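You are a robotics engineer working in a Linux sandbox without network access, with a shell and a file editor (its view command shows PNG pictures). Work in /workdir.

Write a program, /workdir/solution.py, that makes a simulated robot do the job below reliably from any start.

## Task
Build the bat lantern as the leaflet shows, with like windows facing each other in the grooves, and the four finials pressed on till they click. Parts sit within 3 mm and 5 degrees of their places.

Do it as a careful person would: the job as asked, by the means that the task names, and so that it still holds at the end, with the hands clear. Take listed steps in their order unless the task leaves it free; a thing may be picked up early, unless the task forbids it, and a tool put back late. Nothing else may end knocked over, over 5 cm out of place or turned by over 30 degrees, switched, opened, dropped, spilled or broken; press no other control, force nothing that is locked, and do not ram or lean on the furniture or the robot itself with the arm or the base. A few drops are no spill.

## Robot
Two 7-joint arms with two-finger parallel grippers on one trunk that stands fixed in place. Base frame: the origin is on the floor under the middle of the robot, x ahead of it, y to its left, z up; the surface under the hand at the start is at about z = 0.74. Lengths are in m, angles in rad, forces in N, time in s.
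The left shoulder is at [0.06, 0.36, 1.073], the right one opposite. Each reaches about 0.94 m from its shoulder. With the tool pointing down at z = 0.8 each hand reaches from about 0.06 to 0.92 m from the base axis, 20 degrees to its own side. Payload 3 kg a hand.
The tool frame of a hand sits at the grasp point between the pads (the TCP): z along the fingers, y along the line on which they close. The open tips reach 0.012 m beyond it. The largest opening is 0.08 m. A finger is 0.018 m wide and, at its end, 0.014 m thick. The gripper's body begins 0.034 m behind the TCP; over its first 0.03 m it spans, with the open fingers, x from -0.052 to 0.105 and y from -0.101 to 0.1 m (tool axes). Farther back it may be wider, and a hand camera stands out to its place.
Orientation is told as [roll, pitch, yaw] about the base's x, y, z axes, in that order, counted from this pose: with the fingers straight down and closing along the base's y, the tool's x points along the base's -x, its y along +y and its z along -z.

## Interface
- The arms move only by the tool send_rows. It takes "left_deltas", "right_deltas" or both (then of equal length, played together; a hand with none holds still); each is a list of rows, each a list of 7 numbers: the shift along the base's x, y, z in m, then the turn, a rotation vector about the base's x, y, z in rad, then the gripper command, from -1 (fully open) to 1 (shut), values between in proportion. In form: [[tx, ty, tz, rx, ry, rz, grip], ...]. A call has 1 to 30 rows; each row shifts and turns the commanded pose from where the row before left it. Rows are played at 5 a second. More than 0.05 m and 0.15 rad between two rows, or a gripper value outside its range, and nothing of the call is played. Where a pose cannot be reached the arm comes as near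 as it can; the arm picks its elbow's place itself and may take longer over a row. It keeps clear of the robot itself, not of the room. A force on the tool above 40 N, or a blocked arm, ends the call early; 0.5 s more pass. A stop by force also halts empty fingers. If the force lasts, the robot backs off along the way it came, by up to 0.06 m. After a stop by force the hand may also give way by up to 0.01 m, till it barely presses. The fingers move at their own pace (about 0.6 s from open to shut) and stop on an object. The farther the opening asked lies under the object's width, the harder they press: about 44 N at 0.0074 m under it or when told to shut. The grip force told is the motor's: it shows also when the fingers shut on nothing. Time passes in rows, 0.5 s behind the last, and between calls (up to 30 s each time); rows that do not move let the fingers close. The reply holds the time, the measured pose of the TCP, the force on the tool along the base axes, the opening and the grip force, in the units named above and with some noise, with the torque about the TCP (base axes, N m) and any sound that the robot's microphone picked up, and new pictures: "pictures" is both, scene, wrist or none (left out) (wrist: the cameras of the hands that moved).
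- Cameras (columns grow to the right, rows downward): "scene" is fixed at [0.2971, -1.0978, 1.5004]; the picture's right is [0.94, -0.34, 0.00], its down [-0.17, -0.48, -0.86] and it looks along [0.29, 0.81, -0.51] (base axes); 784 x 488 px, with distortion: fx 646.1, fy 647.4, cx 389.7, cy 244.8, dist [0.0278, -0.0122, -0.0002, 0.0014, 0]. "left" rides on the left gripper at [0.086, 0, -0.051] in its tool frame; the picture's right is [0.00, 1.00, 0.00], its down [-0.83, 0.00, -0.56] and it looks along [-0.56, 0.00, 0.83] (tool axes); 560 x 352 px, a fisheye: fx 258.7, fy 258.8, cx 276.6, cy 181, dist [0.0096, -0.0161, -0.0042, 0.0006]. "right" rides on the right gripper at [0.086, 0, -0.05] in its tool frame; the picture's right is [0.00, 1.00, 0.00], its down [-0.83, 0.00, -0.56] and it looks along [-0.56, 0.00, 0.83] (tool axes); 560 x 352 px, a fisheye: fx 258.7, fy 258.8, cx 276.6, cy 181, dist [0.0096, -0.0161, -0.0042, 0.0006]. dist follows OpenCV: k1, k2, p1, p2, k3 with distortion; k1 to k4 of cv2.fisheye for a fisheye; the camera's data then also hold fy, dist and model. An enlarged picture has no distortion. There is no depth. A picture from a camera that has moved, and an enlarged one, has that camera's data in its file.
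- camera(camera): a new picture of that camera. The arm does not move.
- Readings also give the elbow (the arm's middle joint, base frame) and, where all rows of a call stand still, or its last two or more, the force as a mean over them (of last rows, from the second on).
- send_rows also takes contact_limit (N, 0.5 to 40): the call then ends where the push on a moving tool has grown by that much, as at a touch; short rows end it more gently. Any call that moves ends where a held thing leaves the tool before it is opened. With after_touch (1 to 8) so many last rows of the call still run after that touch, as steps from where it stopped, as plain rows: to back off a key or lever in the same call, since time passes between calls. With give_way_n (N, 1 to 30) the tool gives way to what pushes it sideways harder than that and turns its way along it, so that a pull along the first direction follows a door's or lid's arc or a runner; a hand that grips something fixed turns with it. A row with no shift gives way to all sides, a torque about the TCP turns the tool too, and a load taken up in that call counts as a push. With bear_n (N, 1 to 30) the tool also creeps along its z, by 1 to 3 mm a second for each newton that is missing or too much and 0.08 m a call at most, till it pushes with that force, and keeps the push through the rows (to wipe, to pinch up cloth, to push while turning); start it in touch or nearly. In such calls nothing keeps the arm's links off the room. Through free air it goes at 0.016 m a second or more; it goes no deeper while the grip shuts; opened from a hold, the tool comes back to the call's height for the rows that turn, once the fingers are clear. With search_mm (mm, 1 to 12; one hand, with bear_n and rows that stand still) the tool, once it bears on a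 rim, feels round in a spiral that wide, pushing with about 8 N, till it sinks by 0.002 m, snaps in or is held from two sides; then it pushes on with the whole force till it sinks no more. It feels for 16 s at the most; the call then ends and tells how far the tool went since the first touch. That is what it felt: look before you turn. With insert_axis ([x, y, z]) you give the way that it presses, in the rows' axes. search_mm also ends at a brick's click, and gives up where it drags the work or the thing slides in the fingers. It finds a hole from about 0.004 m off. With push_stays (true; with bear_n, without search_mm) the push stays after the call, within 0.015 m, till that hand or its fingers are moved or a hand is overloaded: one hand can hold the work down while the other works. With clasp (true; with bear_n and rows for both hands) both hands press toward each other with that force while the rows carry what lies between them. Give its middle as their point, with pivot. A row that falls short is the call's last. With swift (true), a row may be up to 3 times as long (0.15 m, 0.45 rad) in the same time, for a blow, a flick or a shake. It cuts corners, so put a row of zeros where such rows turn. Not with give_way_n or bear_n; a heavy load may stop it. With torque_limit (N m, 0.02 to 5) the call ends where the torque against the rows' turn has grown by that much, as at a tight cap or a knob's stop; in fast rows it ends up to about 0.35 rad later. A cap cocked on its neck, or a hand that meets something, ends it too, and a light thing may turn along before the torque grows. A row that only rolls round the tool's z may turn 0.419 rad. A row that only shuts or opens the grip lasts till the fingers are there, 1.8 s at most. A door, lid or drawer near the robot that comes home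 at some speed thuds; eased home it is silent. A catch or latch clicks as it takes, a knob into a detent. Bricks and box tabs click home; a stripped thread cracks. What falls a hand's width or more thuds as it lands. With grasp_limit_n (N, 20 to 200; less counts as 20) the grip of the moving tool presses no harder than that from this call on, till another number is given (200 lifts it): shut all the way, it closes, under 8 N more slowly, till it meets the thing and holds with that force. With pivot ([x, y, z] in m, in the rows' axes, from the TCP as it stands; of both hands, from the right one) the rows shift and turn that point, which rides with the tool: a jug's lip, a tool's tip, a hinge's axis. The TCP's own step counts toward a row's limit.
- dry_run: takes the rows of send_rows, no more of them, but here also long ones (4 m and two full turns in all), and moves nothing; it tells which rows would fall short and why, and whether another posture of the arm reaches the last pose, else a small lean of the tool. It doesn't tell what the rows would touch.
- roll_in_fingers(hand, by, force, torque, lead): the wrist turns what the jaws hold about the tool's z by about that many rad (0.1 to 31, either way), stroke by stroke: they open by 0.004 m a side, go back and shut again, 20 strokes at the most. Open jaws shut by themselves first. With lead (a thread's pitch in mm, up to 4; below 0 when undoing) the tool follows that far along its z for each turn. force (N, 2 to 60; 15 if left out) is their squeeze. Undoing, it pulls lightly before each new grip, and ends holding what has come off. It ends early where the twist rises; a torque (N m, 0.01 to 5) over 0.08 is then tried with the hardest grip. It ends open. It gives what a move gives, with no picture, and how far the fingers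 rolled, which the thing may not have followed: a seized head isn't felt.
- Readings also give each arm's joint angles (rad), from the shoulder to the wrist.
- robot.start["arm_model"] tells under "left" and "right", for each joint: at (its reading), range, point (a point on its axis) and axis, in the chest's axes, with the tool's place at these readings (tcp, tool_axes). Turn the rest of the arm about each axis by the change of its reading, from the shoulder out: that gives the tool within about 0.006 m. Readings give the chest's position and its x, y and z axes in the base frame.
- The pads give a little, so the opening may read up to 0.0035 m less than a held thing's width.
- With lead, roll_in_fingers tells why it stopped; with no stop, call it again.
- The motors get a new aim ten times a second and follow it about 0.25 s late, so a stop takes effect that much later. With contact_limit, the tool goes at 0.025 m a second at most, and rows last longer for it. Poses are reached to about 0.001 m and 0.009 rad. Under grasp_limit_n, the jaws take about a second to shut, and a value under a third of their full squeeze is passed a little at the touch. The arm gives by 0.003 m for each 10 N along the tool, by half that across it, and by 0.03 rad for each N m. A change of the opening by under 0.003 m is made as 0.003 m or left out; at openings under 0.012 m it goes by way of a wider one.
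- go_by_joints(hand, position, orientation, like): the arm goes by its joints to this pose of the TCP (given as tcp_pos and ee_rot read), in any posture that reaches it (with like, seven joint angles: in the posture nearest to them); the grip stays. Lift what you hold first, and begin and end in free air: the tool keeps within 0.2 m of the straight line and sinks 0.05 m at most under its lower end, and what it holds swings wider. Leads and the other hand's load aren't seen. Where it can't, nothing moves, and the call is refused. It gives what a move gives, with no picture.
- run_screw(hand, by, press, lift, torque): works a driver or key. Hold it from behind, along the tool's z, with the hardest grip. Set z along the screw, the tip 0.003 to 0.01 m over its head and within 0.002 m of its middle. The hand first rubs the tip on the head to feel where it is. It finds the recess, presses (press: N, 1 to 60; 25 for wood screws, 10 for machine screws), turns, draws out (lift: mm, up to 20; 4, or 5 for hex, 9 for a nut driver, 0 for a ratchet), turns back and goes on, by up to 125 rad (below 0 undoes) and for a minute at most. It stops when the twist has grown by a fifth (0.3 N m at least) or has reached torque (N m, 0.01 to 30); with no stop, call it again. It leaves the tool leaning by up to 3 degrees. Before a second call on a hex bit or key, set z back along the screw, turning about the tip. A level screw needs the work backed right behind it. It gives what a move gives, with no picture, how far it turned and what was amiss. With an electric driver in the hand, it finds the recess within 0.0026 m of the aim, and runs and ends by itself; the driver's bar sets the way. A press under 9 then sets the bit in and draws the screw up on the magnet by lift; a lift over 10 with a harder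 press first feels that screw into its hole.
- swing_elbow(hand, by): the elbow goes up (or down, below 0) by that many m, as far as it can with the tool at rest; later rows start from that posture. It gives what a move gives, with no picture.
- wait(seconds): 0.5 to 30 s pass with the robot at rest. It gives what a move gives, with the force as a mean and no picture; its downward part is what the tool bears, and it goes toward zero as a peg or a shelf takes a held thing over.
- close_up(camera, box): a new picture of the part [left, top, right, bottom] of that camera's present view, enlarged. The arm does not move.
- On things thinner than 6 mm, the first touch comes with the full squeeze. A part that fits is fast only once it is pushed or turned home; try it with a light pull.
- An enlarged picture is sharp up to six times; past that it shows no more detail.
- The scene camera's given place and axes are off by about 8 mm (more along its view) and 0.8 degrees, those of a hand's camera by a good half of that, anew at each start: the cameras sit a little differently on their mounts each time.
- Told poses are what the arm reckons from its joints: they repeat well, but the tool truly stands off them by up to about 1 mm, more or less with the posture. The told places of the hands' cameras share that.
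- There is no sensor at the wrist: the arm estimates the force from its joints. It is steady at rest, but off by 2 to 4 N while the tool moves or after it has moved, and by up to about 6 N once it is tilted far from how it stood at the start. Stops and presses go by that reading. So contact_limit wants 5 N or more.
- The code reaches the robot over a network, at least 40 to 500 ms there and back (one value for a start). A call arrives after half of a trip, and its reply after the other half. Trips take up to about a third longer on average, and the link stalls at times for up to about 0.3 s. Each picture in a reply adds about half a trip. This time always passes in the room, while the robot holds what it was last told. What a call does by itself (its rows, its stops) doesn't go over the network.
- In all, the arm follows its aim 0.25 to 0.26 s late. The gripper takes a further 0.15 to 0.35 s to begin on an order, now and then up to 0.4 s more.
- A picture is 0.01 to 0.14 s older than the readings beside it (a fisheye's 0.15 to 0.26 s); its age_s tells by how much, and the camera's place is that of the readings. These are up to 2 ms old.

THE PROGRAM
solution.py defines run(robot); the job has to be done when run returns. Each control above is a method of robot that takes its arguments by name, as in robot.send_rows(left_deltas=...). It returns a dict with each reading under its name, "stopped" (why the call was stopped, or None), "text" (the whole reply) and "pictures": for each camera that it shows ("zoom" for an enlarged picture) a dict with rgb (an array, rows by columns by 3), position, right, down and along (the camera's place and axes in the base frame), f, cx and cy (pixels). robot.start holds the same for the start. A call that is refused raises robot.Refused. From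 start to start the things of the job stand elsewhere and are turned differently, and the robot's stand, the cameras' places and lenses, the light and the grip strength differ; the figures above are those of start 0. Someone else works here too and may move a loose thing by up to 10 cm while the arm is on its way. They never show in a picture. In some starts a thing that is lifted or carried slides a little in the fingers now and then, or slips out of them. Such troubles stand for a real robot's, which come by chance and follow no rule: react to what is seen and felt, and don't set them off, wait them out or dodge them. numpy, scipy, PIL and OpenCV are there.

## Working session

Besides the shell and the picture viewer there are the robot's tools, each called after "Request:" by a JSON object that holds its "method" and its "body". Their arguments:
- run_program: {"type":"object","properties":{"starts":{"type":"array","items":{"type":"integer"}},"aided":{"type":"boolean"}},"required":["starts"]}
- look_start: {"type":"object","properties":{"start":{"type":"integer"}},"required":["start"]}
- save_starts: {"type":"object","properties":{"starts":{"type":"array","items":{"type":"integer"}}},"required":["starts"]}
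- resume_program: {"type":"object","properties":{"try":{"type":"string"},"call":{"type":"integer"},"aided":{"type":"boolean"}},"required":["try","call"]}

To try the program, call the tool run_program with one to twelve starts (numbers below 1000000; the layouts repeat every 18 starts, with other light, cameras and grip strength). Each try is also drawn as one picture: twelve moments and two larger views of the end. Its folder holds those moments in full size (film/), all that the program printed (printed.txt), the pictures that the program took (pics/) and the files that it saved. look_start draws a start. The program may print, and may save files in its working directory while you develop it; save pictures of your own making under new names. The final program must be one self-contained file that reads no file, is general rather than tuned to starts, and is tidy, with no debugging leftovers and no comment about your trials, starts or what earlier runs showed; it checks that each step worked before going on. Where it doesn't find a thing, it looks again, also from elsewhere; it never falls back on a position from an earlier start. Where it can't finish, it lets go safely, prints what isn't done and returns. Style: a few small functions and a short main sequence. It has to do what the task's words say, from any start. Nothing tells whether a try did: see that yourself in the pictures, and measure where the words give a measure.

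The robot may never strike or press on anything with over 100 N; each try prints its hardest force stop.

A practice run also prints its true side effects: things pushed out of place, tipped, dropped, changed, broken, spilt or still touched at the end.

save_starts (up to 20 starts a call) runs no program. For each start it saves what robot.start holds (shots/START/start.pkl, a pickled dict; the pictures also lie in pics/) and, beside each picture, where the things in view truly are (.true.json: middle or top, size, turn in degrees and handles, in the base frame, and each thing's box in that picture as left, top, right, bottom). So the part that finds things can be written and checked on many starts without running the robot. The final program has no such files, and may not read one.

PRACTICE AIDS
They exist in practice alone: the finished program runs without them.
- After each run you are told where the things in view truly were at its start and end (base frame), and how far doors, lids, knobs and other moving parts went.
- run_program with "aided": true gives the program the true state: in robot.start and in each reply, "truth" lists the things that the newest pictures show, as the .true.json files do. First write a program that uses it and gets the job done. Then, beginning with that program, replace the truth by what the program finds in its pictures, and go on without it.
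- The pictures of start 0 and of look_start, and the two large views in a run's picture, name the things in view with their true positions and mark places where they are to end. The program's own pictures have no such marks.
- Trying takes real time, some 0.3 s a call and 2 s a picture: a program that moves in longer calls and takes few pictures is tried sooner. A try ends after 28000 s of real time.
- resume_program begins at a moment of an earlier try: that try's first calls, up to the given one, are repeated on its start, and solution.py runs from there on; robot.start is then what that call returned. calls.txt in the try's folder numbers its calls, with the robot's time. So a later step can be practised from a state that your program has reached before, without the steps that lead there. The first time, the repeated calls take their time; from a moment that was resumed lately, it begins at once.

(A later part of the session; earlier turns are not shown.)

```bash
cd /workdir; awk '/=========== roof/{p=1} p' runs/014_start7/log.txt | cut -c1-250 | head -60; ls runs/014_start7 | head; ls runs/014_start7/film
```

```text
 957.5 advance =========== roof #15 try 1 call 465
 957.5   -> plan roof w13 right 53/-9>1/0 seat cost 2.9 goal [655.0, -9.0, 853.0]
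 967.0    nof#172 ROOF sh 0.79 (0.80/523) moved [0.01, 1.0, 0.53] [-1.31, -0.71, -0.1] at [669.1, -370.8, 745.7] rpy[5.4, -6.7, 53.5] TRUTH d[-1.7, -0.6, -0.1] yaw -126.0 tilt 8
 971.0       play r {'contact_limit': 10} err [1.42, -0.83, -0.67] [0.16, -0.0, 0.31] z 802.5 F [0.0, 1.0, 0.5] w 0.0239 
 972.4       play r {'contact_limit': 10} err [0.02, 0.67, 0.23] [-0.26, -0.19, -0.25] z 803.4 F [-0.1, 0.8, -0.3] w 0.0239 
 972.4   -> settle [0.02, 0.67, 0.23]
 974.3       play r {'contact_limit': 8} err [0.02, -0.43, 0.33] [0.11, 0.03, -0.2] z 795.5 F [0.5, 0.3, 0.3] w 0.0239 
 978.3   -> pick w 0.0119
 983.1    nof#173 LANTERN sh 0.77 (0.77/2057) moved [0.07, 0.3, -0.4] [-0.07, -0.04, 0.3] at [654.7, -9.0, 744.5] rpy[-0.1, -0.0, 1.8] TRUTH d[-1.4, -1.0, -1.5] yaw -88.0 tilt 0
 983.1    nof#174 LANTERN sh 0.88 (0.88/2954) moved [1.12, 0.1, 0.91] [0.02, -0.0, 0.57] at [655.8, -8.9, 745.4] rpy[-0.1, -0.0, 2.4] TRUTH d[-0.2, -0.9, -0.6] yaw -88.0 tilt 0
 983.1    nof#175 ROOF sh 0.51 (0.43/365 0.57/404) moved [0.72, 0.19, -1.44] [0.4, -1.31, -0.9] at [655.7, -8.8, 881.6] rpy[0.3, -1.1, 0.6] TRUTH d[-0.8, 0.1, -0.9] yaw 172.0 tilt 1
 983.1    nof#176 FRAME sh 0.89 (0.91/414 0.88/580) moved [-0.06, -0.53, 0.09] [-0.19, -0.02, -0.12] at [654.7, -9.3, 855.6] rpy[-0.3, -0.1, 1.9] TRUTH d[-1.3, -1.3, -1.4] yaw -88.0 tilt 0
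 983.1   -> aim goal [654.7, -9.2, 852.6] rpy[0.0, 0.0, 1.9] hold [-1.1, 0.2, 52.0] rpy[-179.6, 1.3, -179.1]
 990.8       play r {'contact_limit': 10} err [0.52, -0.22, 0.97] [0.13, 0.07, 0.04] z 914.1 F [-0.5, -0.6, 0.4] w 0.0118 
 992.1       play r {'contact_limit': 10} err [0.02, 0.48, -0.43] [0.13, 0.07, 0.04] z 912.7 F [0.0, -0.6, -0.7] w 0.0118 
 993.5       play r {'contact_limit': 10} err [0.12, -0.52, 0.37] [-0.2, -0.18, 0.04] z 913.5 F [0.0, 0.5, -1.3] w 0.0118 
 994.8       play r {'contact_limit': 10} err [-0.18, -0.22, -0.23] [0.24, 0.07, 0.03] z 912.9 F [0.3, 0.6, -0.7] w 0.0118 
 994.8   -> settle [-0.24, 0.0, -0.23]
 996.9       play r {'contact_limit': 7} err [0.6, 0.5, 13.62] [-0.11, -0.01, 0.0] z 911.8 F [0.0, 0.3, 0.1] w 0.0118 stopped in row 7 (right hand): the force on the tool changed by as much as was asked; the comma
1014.2       TEXT ['the right tool went since the first touch: [0.0006, -0.002, -0.0016]']
1014.2       play r {'bear_n': 10, 'search_mm': 3, 'insert_axis': [0, 0, -1]} err  z 910.1 F [0.6, 1.9, 5.6] w 0.0118 
1016.3       play r {'contact_limit': 7} err [-0.6, -1.2, 11.12] [0.0, -0.0, 0.52] z 909.3 F [0.5, 1.1, -0.2] w 0.0118 stopped in row 7 (right hand): the force on the tool changed by as much as was asked; the comma
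1016.3   -> push_in False off [0.32, -2.53, 4.67] [0.2, -0.22, -0.19]
1020.4    nof#177 LANTERN sh 0.79 (0.78/2009) moved [0.7, -0.13, 0.19] [-0.14, 0.18, -0.16] at [655.4, -9.2, 745.0] rpy[-0.1, 0.2, 1.6] TRUTH d[-0.6, -1.2, -1.0] yaw -88.0 tilt 0
1020.4    nof#178 LANTERN sh 0.89 (0.89/2951) moved [0.63, -0.08, 0.1] [0.02, -0.02, 0.34] at [656.0, -9.3, 745.1] rpy[-0.1, 0.2, 2.0] TRUTH d[0.0, -1.2, -0.9] yaw -88.0 tilt 0
1020.4    nof#179 ROOF sh 0.46 (0.40/350 0.51/397) moved [0.98, 0.57, 2.76] [0.6, -2.51, -0.27] at [655.4, -8.6, 886.9] rpy[0.4, -2.2, 1.5] TRUTH d[-0.6, -0.8, -0.7] yaw 171.0 tilt 1
1020.4    nof#180 FRAME sh 0.89 (0.91/415 0.88/612) moved [0.16, 0.43, 0.01] [0.18, -0.1, -0.08] at [656.0, -8.8, 856.2] rpy[-0.1, 0.1, 1.6] TRUTH d[-1.0, -0.8, -0.8] yaw -88.0 tilt 0
1020.4   -> aim goal [656.0, -8.8, 853.2] rpy[0.0, 0.0, 1.6] hold [-2.0, 0.7, 49.3] rpy[-179.1, 3.8, -178.8]
1028.2       play r {'contact_limit': 10} err [-0.06, -0.5, -0.25] [-0.05, -0.53, 0.2] z 910.7 F [-0.5, -1.2, 0.4] w 0.0118 
1029.5       play r {'contact_limit': 10} err [-0.46, -0.2, -0.05] [0.14, 0.17, 0.24] z 910.9 F [-0.9, -0.1, 0.1] w 0.0118 
1030.9       play r {'contact_limit': 10} err [0.54, 0.2, 0.35] [0.08, 0.17, -0.27] z 911.3 F [-0.8, 0.8, -1.3] w 0.0118 
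1032.2       play r {'contact_limit': 10} err [-0.16, -0.3, 0.05] [0.08, 0.17, -0.27] z 911.0 F [-0.4, 0.2, -0.8] w 0.0118 
1032.2   -> settle [-0.3, -0.22, 0.05]
1034.2       play r {'contact_limit': 7} err [0.4, 0.5, 13.2] [0.0, 0.0, 0.0] z 909.2 F [-0.8, 0.1, -0.5] w 0.0118 stopped in row 6 (right hand): the force on the tool changed by as much as was asked; the comma
1051.6       TEXT ['the right tool went since the first touch: [0.0, -0.0032, -0.0001]']
1051.6       play r {'bear_n': 10, 'search_mm': 3, 'insert_axis': [0, 0, -1]} err  z 908.9 F [1.6, 2.2, 5.7] w 0.0119 
1053.5       play r {'contact_limit': 7} err [0.3, -0.1, 12.7] [0.0, -0.11, 0.86] z 908.7 F [0.4, 1.7, -0.1] w 0.0119 stopped in row 6 (right hand): the force on the tool changed by as much as was asked; the comma
1053.5   -> push_in False off [0.69, -2.66, 6.25] [0.16, -0.17, -0.1]
1057.3    nof#181 LANTERN sh 0.79 (0.79/1959) moved [0.04, -0.02, 0.08] [-0.1, 0.07, 0.12] at [655.4, -9.2, 744.9] rpy[-0.1, 0.1, 1.8] TRUTH d[-0.6, -1.2, -1.1] yaw -88.0 tilt 0
1057.3    nof#182 LANTERN sh 0.89 (0.89/2965) moved [0.86, 0.27, 0.57] [0.0, 0.0, 0.33] at [656.3, -8.9, 745.5] rpy[-0.1, 0.1, 2.1] TRUTH d[0.3, -0.9, -0.5] yaw -88.0 tilt 0
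1057.3    nof#183 ROOF sh 0.46 (0.40/349 0.51/398) moved [2.1, 0.29, 0.68] [0.39, -2.98, -0.63] at [657.7, -8.7, 885.3] rpy[0.1, -2.5, 0.9] TRUTH d[-0.4, -0.8, -0.2] yaw 170.0 tilt 1
1057.3    nof#184 FRAME sh 0.90 (0.92/418 0.88/607) moved [0.07, 0.11, -0.01] [-0.02, 0.06, 0.05] at [655.9, -8.8, 856.0] rpy[-0.1, 0.0, 1.8] TRUTH d[-1.1, -0.8, -1.0] yaw -88.0 tilt 0
1057.3   -> aim goal [655.9, -8.8, 853.0] rpy[0.0, 0.0, 1.8] hold [-4.1, 0.8, 48.4] rpy[-178.7, 6.8, -178.1]
1065.4       play r {'contact_limit': 10} err [-0.18, 0.04, 0.1] [-0.0, -0.25, 0.22] z 910.2 F [0.3, 0.5, 2.1] w 0.012 
1065.4   -> settle [0.03, 0.03, 0.09]
1067.7       play r {'contact_limit': 7} err [0.0, 0.2, 13.24] [0.18, -0.1, 0.1] z 908.4 F [0.1, 0.5, 0.2] w 0.012 stopped in row 8 (right hand): the force on the tool changed by as much as was asked; the comma
1085.0       TEXT ['the right tool went since the first touch: [0.0009, -0.0022, -0.0005]']
1085.0       play r {'bear_n': 10, 'search_mm': 3, 'insert_axis': [0, 0, -1]} err  z 908.1 F [0.1, 2.2, 7.7] w 0.012 
1087.0       play r {'contact_limit': 7} err [-0.3, -0.1, 12.73] [-0.22, -0.13, 0.94] z 907.9 F [-0.5, 0.5, 0.8] w 0.012 stopped in row 6 (right hand): the force on the tool changed by as much as was asked; the comma
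1087.0   -> push_in False off [1.46, -1.3, 6.28] [0.19, -0.64, 0.14]
1090.9    nof#185 LANTERN sh 0.83 (0.82/1850) moved [0.54, 0.4, 0.18] [-0.12, -0.03, -0.24] at [655.9, -8.8, 745.0] rpy[-0.1, -0.0, 1.5] TRUTH d[-1.1, -0.8, -1.0] yaw -88.0 tilt 0
1090.9    nof#186 LANTERN sh 0.90 (0.90/2961) moved [0.58, -0.32, 0.26] [0.01, 0.01, 0.45] at [656.5, -9.1, 745.3] rpy[-0.1, -0.0, 2.0] TRUTH d[-0.5, -1.1, -0.7] yaw -88.0 tilt 0
1090.9    nof#187 ROOF sh 0.47 (0.41/350 0.51/394) moved [2.05, 0.04, 0.75] [0.25, -2.47, -0.58] at [657.7, -9.1, 884.9] rpy[0.1, -2.7, 1.4] TRUTH d[0.5, -0.2, -0.7] yaw 170.0 tilt 1
1090.9    nof#188 FRAME sh 0.90 (0.91/413 0.90/601) moved [0.04, -0.07, 0.02] [-0.02, 0.07, 0.05] at [656.2, -8.5, 856.2] rpy[-0.2, -0.0, 1.6] TRUTH d[-0.8, -0.5, -0.8] yaw -88.0 tilt 0
1090.9   -> aim goal [656.2, -8.4, 853.2] rpy[0.0, 0.0, 1.6] hold [-6.0, 0.7, 47.4] rpy[-178.5, 9.3, -177.4]
1098.8       play r {'contact_limit': 10} err [0.12, -0.88, -0.06] [0.23, -0.09, -0.21] z 909.4 F [-1.0, 0.3, 0.2] w 0.012 
1100.2       play r {'contact_limit': 10} err [-0.38, 0.12, 0.14] [0.04, 0.24, -0.18] z 909.6 F [-0.3, 0.4, -0.3] w 0.012 
1101.5       play r {'contact_limit': 10} err [0.42, 0.52, 0.64] [-0.35, 0.05, 0.29] z 910.1 F [0.1, 1.3, -0.3] w 0.012 
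1102.8       play r {'contact_limit': 10} err [-0.28, -0.38, -0.06] [0.35, -0.19, -0.22] z 909.4 F [-0.3, 1.3, 1.3] w 0.012 
1102.8   -> settle [-0.12, -0.09, -0.07]
calls.txt
f001.jpg
f002.jpg
f003.jpg
f004.jpg
f005.jpg
f006.jpg
f007.jpg
f008.jpg
f009.jpg
00_0s.png
01_38s.png
02_93s.png
03_137s.png
04_200s.png
05_286s.png
06_444s.png
07_617s.png
08_772s.png
09_915s.png
10_1126s.png
11_1259s.png
```

```bash
cd /workdir; grep -l "slipped" runs/*/log.txt; for f in $(grep -l "slipped" runs/*/log.txt); do echo "== $f"; grep -B7 -A6 "PRINT.*slipped" $f | cut -c1-210; done | head -150; tail -5 runs/014_start2/calls.txt | cut -c1-300
```

```text
runs/012_start5/log.txt
runs/013_start7/log.txt
runs/014_start2/log.txt
runs/014_start5/log.txt
runs/014_start7/log.txt
== runs/012_start5/log.txt
 287.4   -> plan post w18 left 0/0>0/0 seat cost 2.4 goal [656.0, 58.0, 753.0]
 293.5    fit#47 POST sh 0.88 n470 moved [-0.22, 0.11, 0.87] [-0.03, 0.31, -0.05] at [760.0, 253.5, 746.6] rpy[-0.0, 0.3, 0.0] TRUTH d[-0.7, -0.5, 0.6] yaw -90.0 tilt 0
 297.4       play l {'contact_limit': 10} err [-0.53, -0.7, 0.24] [0.02, -0.22, 0.07] z 847.3 F [1.8, -1.2, 1.3] w 0.0278 
 298.8       play l {'contact_limit': 10} err [0.07, 0.2, -0.26] [0.14, 0.24, 0.07] z 846.8 F [0.8, -1.6, 1.2] w 0.0278 
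 298.8   -> settle [0.07, 0.2, -0.26]
 300.6       play l {'contact_limit': 8} err [0.37, 0.1, 0.84] [0.02, -0.05, -0.33] z 839.9 F [1.0, 0.3, 1.2] w 0.0278 
 304.6   -> pick w 0.0179
 306.7 PRINT the post slipped out of the fingers
 310.4 advance =========== post #5 try 2
 310.4 search ['post']
 314.9    rest#48 post sh 0.88 n727 [697.7, 141.9, 751.2] rpy[8.6, 76.7, -86.1] TRUTH d[1.8, -0.4, -3.6] yaw -90.0 tilt 74
 321.7    rest#49 post sh 0.90 n436 [698.0, 142.7, 752.4] rpy[65.0, 77.0, -28.4] TRUTH d[3.1, -0.9, -10.1] yaw -90.0 tilt 74
 332.7    rest#50 post sh 0.90 n724 [697.1, 142.0, 751.7] rpy[10.1, 77.5, -84.0] TRUTH d[1.8, -0.5, -3.9] yaw -90.0 tilt 74
 339.6    rest#51 post sh 0.80 n379 [691.2, 39.7, 760.8] rpy[-142.4, 77.3, -56.8] TRUTH d[5.3, 10.6, -17.4] yaw -90.0 tilt 74
== runs/013_start7/log.txt
 156.3 advance =========== post #2 try 1
 156.3   -> plan post w18 left 2/0>3/0 seat cost 2.3 goal [695.0, -46.0, 752.0]
 168.1    nof#33 POST sh 0.89 (0.89/470) moved [-0.73, 1.1, 2.03] [0.01, 0.17, 0.3] at [635.8, 154.4, 746.9] rpy[0.0, 0.2, 2.8] TRUTH d[-0.1, 0.4, 0.9] yaw -87.0 tilt 0
 172.0       play l {'contact_limit': 10} err [0.25, 0.5, 0.21] [-0.01, 0.05, -0.12] z 847.6 F [0.9, 0.8, 2.6] w 0.028 
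 172.0   -> settle [0.25, 0.5, 0.21]
 173.9       play l {'contact_limit': 8} err [-0.45, 0.0, -0.09] [-0.01, -0.01, 0.4] z 839.3 F [-1.3, 0.3, 0.6] w 0.028 
 177.9   -> pick w 0.0178
 179.5 PRINT the post slipped out of the fingers
 182.8 advance =========== post #3 try 1
 182.8   -> plan post w18 left 2/0>3/0 seat cost 2.3 goal [691.0, 34.0, 752.0]
 187.4    nof#34 POST sh 0.93 (0.93/470) moved [-0.74, 0.97, 1.94] [0.02, 0.15, 0.33] at [710.7, 157.6, 746.8] rpy[0.0, 0.2, 2.8] TRUTH d[-0.2, -0.4, 0.8] yaw -87.0 tilt 0
 191.3       play l {'contact_limit': 10} err [-0.73, 0.45, -0.18] [0.16, 0.02, 0.02] z 847.1 F [-0.2, -0.6, 0.5] w 0.028 
 192.6       play l {'contact_limit': 10} err [0.57, -0.15, 0.72] [-0.29, -0.17, 0.08] z 848.0 F [-0.9, 0.2, 0.3] w 0.028 
 192.6   -> settle [0.57, -0.15, 0.72]
== runs/014_start2/log.txt
 481.6    nof#95 LANTERN sh 0.90 (0.90/3024) moved [0.44, 0.94, 0.39] [0.0, 0.0, 0.15] at [658.4, -65.5, 746.1] rpy[0.1, 0.0, -7.3] TRUTH d[0.4, -0.5, 0.1] yaw -98.0 tilt 0
 481.6    nof#96 STAR sh 0.78 (0.95/320 0.71/566) moved [0.36, 0.29, 0.59] [-0.14, 0.23, -0.13] at [732.6, -338.7, 745.8] rpy[0.2, 0.2, 82.4] TRUTH d[-0.2, -1.6, -0.2] yaw -97.0 tilt 0
 487.2       play r {'contact_limit': 10} err [-0.5, -0.48, 0.34] [0.09, -0.08, -0.24] z 836.6 F [0.5, -0.3, 1.9] w 0.0126 
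 487.2   -> settle [-0.5, -0.48, 0.34]
 489.5       play r {'contact_limit': 8} err [0.4, -0.08, -0.16] [0.14, -0.08, 0.28] z 828.1 F [0.6, -0.1, 1.0] w 0.0126 
 493.8   -> pick w 0.0025
 497.5       TEXT ['heard: thud']
 497.5 PRINT the star window slipped out of the fingers
 500.1 advance =========== star window #9 try 2 call 243
 500.1 search ['star window']
 506.1    nof#97 LANTERN sh 0.91 (0.91/3024) moved [0.43, 1.06, 0.43] [0.01, -0.0, 0.17] at [658.4, -65.4, 746.1] rpy[0.1, 0.0, -7.3] TRUTH d[0.4, -0.4, 0.1] yaw -98.0 tilt 0
 506.1    rest#98 STAR sh 0.82 (0.84/731 0.51/65) moved [0.0, 0.0, 0.0] [0.0, 0.0, 0.0] at [677.0, -219.2, 765.0] rpy[102.6, 2.1, 167.8] TRUTH d[1.6, -1.3, -3.8] yaw 167.0 tilt 103
 506.1   -> plan NONE star window
 506.1 PRINT no way to grasp the star window
== runs/014_start5/log.txt
 921.8    nof#164 FINIAL sh 0.82 (0.73/192 0.93/168) moved [-0.01, -0.46, 0.53] [0.78, 0.57, 0.6] at [657.2, 55.7, 860.7] rpy[0.8, 0.6, 0.3] TRUTH d[-0.6, -0.5, 0.7] yaw -15.0 tilt 0
 921.8 advance =========== roof #15 try 1 call 434
 921.8   -> plan roof w13 right 35/0>0/0 seat cost 2.5 goal [697.0, 15.0, 854.0]
 935.3    nof#165 ROOF sh 0.81 (0.82/524) moved [0.58, 0.74, -0.18] [-0.4, 0.12, -0.01] at [641.0, -331.8, 745.9] rpy[0.0, 0.1, 35.9] TRUTH d[1.0, 1.2, 0.4] yaw -54.0 tilt 0
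 939.4       play r {'contact_limit': 10} err [-0.56, -0.3, 0.42] [0.38, -0.01, -0.07] z 804.3 F [1.0, 0.5, 1.7] w 0.023 
 939.4   -> settle [-0.56, -0.3, 0.42]
 941.4       play r {'contact_limit': 8} err [-0.16, -0.1, -0.68] [-0.1, 0.07, -0.07] z 795.2 F [-0.1, -1.0, 0.5] w 0.023 
 945.4 PRINT the roof slipped out of the fingers
 950.7 advance =========== roof #15 try 2 call 445
 950.7 search ['roof']
 954.5    nof#166 LANTERN sh 0.92 (0.92/3160) moved [-0.65, -0.41, -0.15] [0.0, -0.01, -0.02] at [696.5, 15.1, 745.9] rpy[0.0, -0.0, -0.2] TRUTH d[-1.5, -0.9, -0.1] yaw -90.0 tilt 0
 954.5    rest#167 ROOF sh 0.73 (0.74/530 0.68/528) moved [0.0, 0.0, 0.0] [0.0, 0.0, 0.0] at [639.3, -330.2, 746.0] rpy[0.2, 0.1, 35.5] TRUTH d[-0.6, -0.3, 0.5] yaw -55.0 tilt 0
 954.5   -> plan roof w13 right 35/0>0/0 seat cost 2.5 goal [697.0, 15.0, 854.0]
 962.5    nof#168 ROOF sh 0.81 (0.81/523) moved [1.04, 0.46, -0.11] [-0.17, -0.1, -0.23] at [640.3, -329.8, 745.9] rpy[0.0, 0.1, 35.2] TRUTH d[0.4, 0.3, 0.4] yaw -55.0 tilt 0
== runs/014_start7/log.txt
 733.7   -> plan finial w15 left -80/43>-90/-29 aside cost 13.6 goal [457.0, 143.0, 741.0]
 747.7    nof#142 FINIAL sh 0.82 (0.82/191) moved [0.11, -0.1, 2.91] [1.03, -0.23, 1.59] at [761.6, 319.9, 755.2] rpy[-64.2, 88.3, -141.2] TRUTH d[0.1, 0.2, 2.4] yaw 13.0 tilt 90
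 751.7       play l {'contact_limit': 10} err [-0.59, -0.81, 0.17] [-0.04, -0.11, -0.05] z 772.7 F [-1.0, -0.5, -0.8] w 0.0239 
 753.0       play l {'contact_limit': 10} err [0.41, 0.59, 0.67] [0.44, 0.12, -0.16] z 773.2 F [0.2, 2.7, 0.4] w 0.0239 
 753.0   -> settle [0.41, 0.59, 0.67]
 754.9       play l {'contact_limit': 8} err [0.11, -0.11, -0.63] [0.16, 0.02, 0.2] z 763.9 F [-1.6, 2.6, 0.3] w 0.0239 
 758.7   -> pick w 0.0137
 760.1 PRINT the finial slipped out of the fingers
 765.6 advance =========== finial #13 try 2 call 376
 765.6 search ['finial']
 771.6    nof#143 LANTERN sh 0.89 (0.89/3001) moved [2.48, 0.8, 1.56] [0.05, 0.02, 0.07] at [655.1, -8.2, 746.7] rpy[0.0, -0.0, 2.3] TRUTH d[0.1, 0.8, 0.7] yaw -87.0 tilt 0
 771.6    rest#144 FINIAL sh 0.80 (0.90/146 0.64/182) moved [0.0, 0.0, 0.0] [0.0, 0.0, 0.0] at [755.7, 317.4, 752.3] rpy[-62.5, 84.7, -141.7] TRUTH d[-0.2, -0.4, -0.2] yaw 12.0 tilt 90
 771.6   -> plan finial w15 left -83/42>-120/-30 aside cost 13.8 goal [458.0, 143.0, 741.0]
 781.8    nof#145 FINIAL sh 0.83 (0.83/190) moved [-0.32, 0.39, 2.86] [1.58, 0.49, 1.67] at [755.4, 317.8, 755.2] rpy[-80.7, 85.1, -158.2] TRUTH d[-0.2, 0.1, 2.3] yaw 12.0 tilt 90
259 538.1 s send_rows
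260 539.3 s send_rows
261 543.3 s send_rows
262 544.6 s send_rows
263 548.4 s send_rows
```

```bash
cd /workdir; mkdir -p dev/old; cp -r src dev/old/src_014; cat dev/mk.sh dev/ed.py dev/resume.py dev/p3.py dev/p1.py
```

```text
#!/bin/bash
# mk.sh [suffix files]
cd /workdir; cat src/[a-f]_*.py "$@" > solution.py; python3 -c "import ast;ast.parse(open('solution.py').read())"; wc -l solution.py
def sub(f,a,b):
    f='/workdir/src/'+f if '/' not in f else f
    s=open(f).read(); assert s.count(a)==1,(f,a,s.count(a)); open(f,'w').write(s.replace(a,b))
def between(f,a,b,new):
    f='/workdir/src/'+f if '/' not in f else f
    s=open(f).read(); assert s.count(a)==1,(f,a,s.count(a)); i=s.index(a); j=s.index(b,i+1) if b else len(s); open(f,'w').write(s[:i]+new+s[j:])
# resume.py run call -> writes solution.py that goes on from that state
import sys,pickle,base64,subprocess
run,call=sys.argv[1],int(sys.argv[2]); f=open(f'/workdir/runs/{run}/states.pkl','rb')
while True:
    st=pickle.load(f)
    if st['call']==call: break
open('/tmp/res.py','w').write(f'''
import base64
_ST = pickle.loads(base64.b64decode({base64.b64encode(pickle.dumps(st))!r}))
_S['calls'] = _ST['call']
def _init(self, robot):
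    self.robot, self.arms, self.parts = robot, [], lantern_parts()
    for d in _ST['arms']:
        a = Arm.__new__(Arm); vars(a).update(d, robot=robot, part=None); a.lens['rgb'] = np.zeros(a.lens['rgb'], np.uint8); self.arms.append(a)
    for q, d in zip(self.parts, _ST['parts']): vars(q).update(d)
    self.base, self.board, self.working = self.parts[0], _ST['board'], [self.arms[i] for i in _ST['working']]
Bench.__init__ = _init; Bench.survey = lambda self: None
''')
subprocess.run(['/workdir/dev/mk.sh','dev/logx.py','/tmp/res.py']+sys.argv[3:])
import os; os.environ['OMP_NUM_THREADS']=os.environ['OPENBLAS_NUM_THREADS']='1'
exec(open('/workdir/dev/p1.py').read().split("if __name__")[0])
def one(a):
    kind,seed=a; rnd=np.random.default_rng(seed); s=int(rnd.integers(18)); b=bench_of(s)
    ps=[p for p in b.parts if p.kind.name==kind]; p=ps[rnd.integers(len(ps))]
    if p.place is None: return None
    for q in b.parts[:b.parts.index(p)]: q.place=b.board@q.seat; q.seated=True
    a,z=p.place[:3,3],b.seat_of(p)[:3,3]
    for _ in range(200):
        c=a+(z-a)*rnd.uniform()+np.r_[rnd.normal(size=2)*0.04,0]; c[2]=b.floor(c)
        rest=p.kind.rests[-1]
        P=resting(p.shape,spin(Z,rnd.uniform(0,360))@rest@spin(Z,180*rnd.integers(2)),c)
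        if gap([(p.shape,raised(P,0.001))],b.things(p))>0.0005: break
    else: return None
    p.place=P; out=[]; t0=time.time(); rel=inv(b.board)@P@pose(p.shape.middle)
    top=rel[:3,2]; head=f"{kind} seed{seed} L{s} #{b.parts.index(p)} at {np.round(rel[:3,3]*1000)} top{np.arctan2(top[1],top[0])/DEG:.0f}"
    for k in range(5):
        pl=b.plan(p)
        if pl is None: out.append('NONE'); break
        out.append(desc(p,pl))
        if pl.seats: return True,head,out,time.time()-t0
        g=pl.goal; rest = pose(g[:3, 3], np.cross(g[:3, 2], Z) * (tilt(g) < 30)) @ pose(-g[:3, 3]) @ g
        p.place=raised(rest,b.floor(rest[:3,3])-lowest([(p.shape,rest)]))
    return False,head,out,time.time()-t0
if __name__=='__main__':
    from multiprocessing import Pool
    n=int(sys.argv[1])
    for kind in sys.argv[2:]:
        with Pool(3) as pool: rs=[r for r in pool.map(one,[(kind,i) for i in range(n)]) if r]
        print('==',kind,sum(r[0] for r in rs),'/',len(rs),'moves',np.bincount([len(r[2]) for r in rs if r[0]]),'time %.1f'%np.mean([r[3] for r in rs]))
        for r in [r for r in rs if not r[0]][:8]+[r for r in rs if r[0]][:3]: print('  ',r[1],' '.join(r[2]))
exec(open('/workdir/dev/vis.py').read())
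class Fake: pass
def truth_of(s):
    seen=[]
    for c in ('scene','left','right'):
        j=json.load(open(f'/workdir/shots/{s}/pics/000_{c}.true.json')); j=j if isinstance(j,list) else j.get('things',j)
        for t in j:
            if not any(norm(np.subtract(t['centre'],u['centre']))<0.003 for u in seen): seen.append(t)
    return seen
def bench_of(s,rand=None):
    r=Fake(); r.start=pickle.load(open(f'/workdir/shots/{s}/start.pkl','rb')); b=Bench(r); T=truth_of(s)
    t=[t for t in T if t['name']=='lantern base'][0]
    b.board=pose([*t['centre'][:2],0.746],Z*(t['yaw']+90)*DEG); b.base.place=b.board; b.base.seated=True
    for p in b.parts:
        if p.holder is not None: p.place=b.board@p.holder
    for n,k in (('pillar candle','candle'),('finial','finial'),('lantern roof','roof')):
        for t,p in zip([t for t in T if t['name']==n],[p for p in b.parts if p.kind.name==k]):
            R=spin(Z,t['yaw']-90 if rand is None else rand.uniform(0,360))@LYING if t['tilt']>45 else spin(Z,t['yaw'])
            P=pose([*t['centre'][:2],0])@R@pose(-p.shape.middle); p.place=raised(P,b.floor(P[:3,3])-lowest([(p.shape,P)]))
    return b
def desc(part,pl):
    tool=grasp(part.place@pl.turn,part.shape,pl.grip); put=pl.goal@inv(part.place@pl.turn)@tool
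    f=lambda t: '%d/%d'%(np.arctan2(-t[1,0],-t[0,0])/DEG,np.copysign(tilt(t),t[2,0]))
    return f"{part.kind.name[:3]}{'E' if pl.grip.width>.06 else ''}:{pl.arm.side[0]}{f(tool)}>{f(put)}{'' if pl.seats else '*'}({pl.cost:.1f})"
if __name__=='__main__':
  for s in map(int,sys.argv[1:]):
    b=bench_of(s); out=[]; t0=time.time()
    for p in b.parts:
        if p.place is None: p.seated=True; out.append('-'+p.kind.name[:3])
    while (p:=b.next_part()) and p.tries<4:
        e=[q for q in b.parts if p.shape not in (FINIAL,ROOF) and b.shut_in_later(q)]
        p=e[0] if e else p
        p.tries+=1; pl=b.plan(p,not e)
        if pl is None: out.append('NONE:'+p.kind.name+str(np.round((inv(b.board)@p.place)[:2,3]*1000))); 
        elif pl.seats: out.append(desc(p,pl) if pl.cost>5 else p.kind.name[0]); p.place=b.seat_of(p); p.seated=True
        else:
            out.append(desc(p,pl)); g=pl.goal; rest = pose(g[:3, 3], np.cross(g[:3, 2], Z) * (tilt(g) < 30)) @ pose(-g[:3, 3]) @ g
            p.place=raised(rest,b.floor(rest[:3,3])-lowest([(p.shape,rest)]))
        if pl is None and p.tries>=2: p.seated=True; p.place=None
    print(s,round(time.time()-t0,1),' '.join(out))
```

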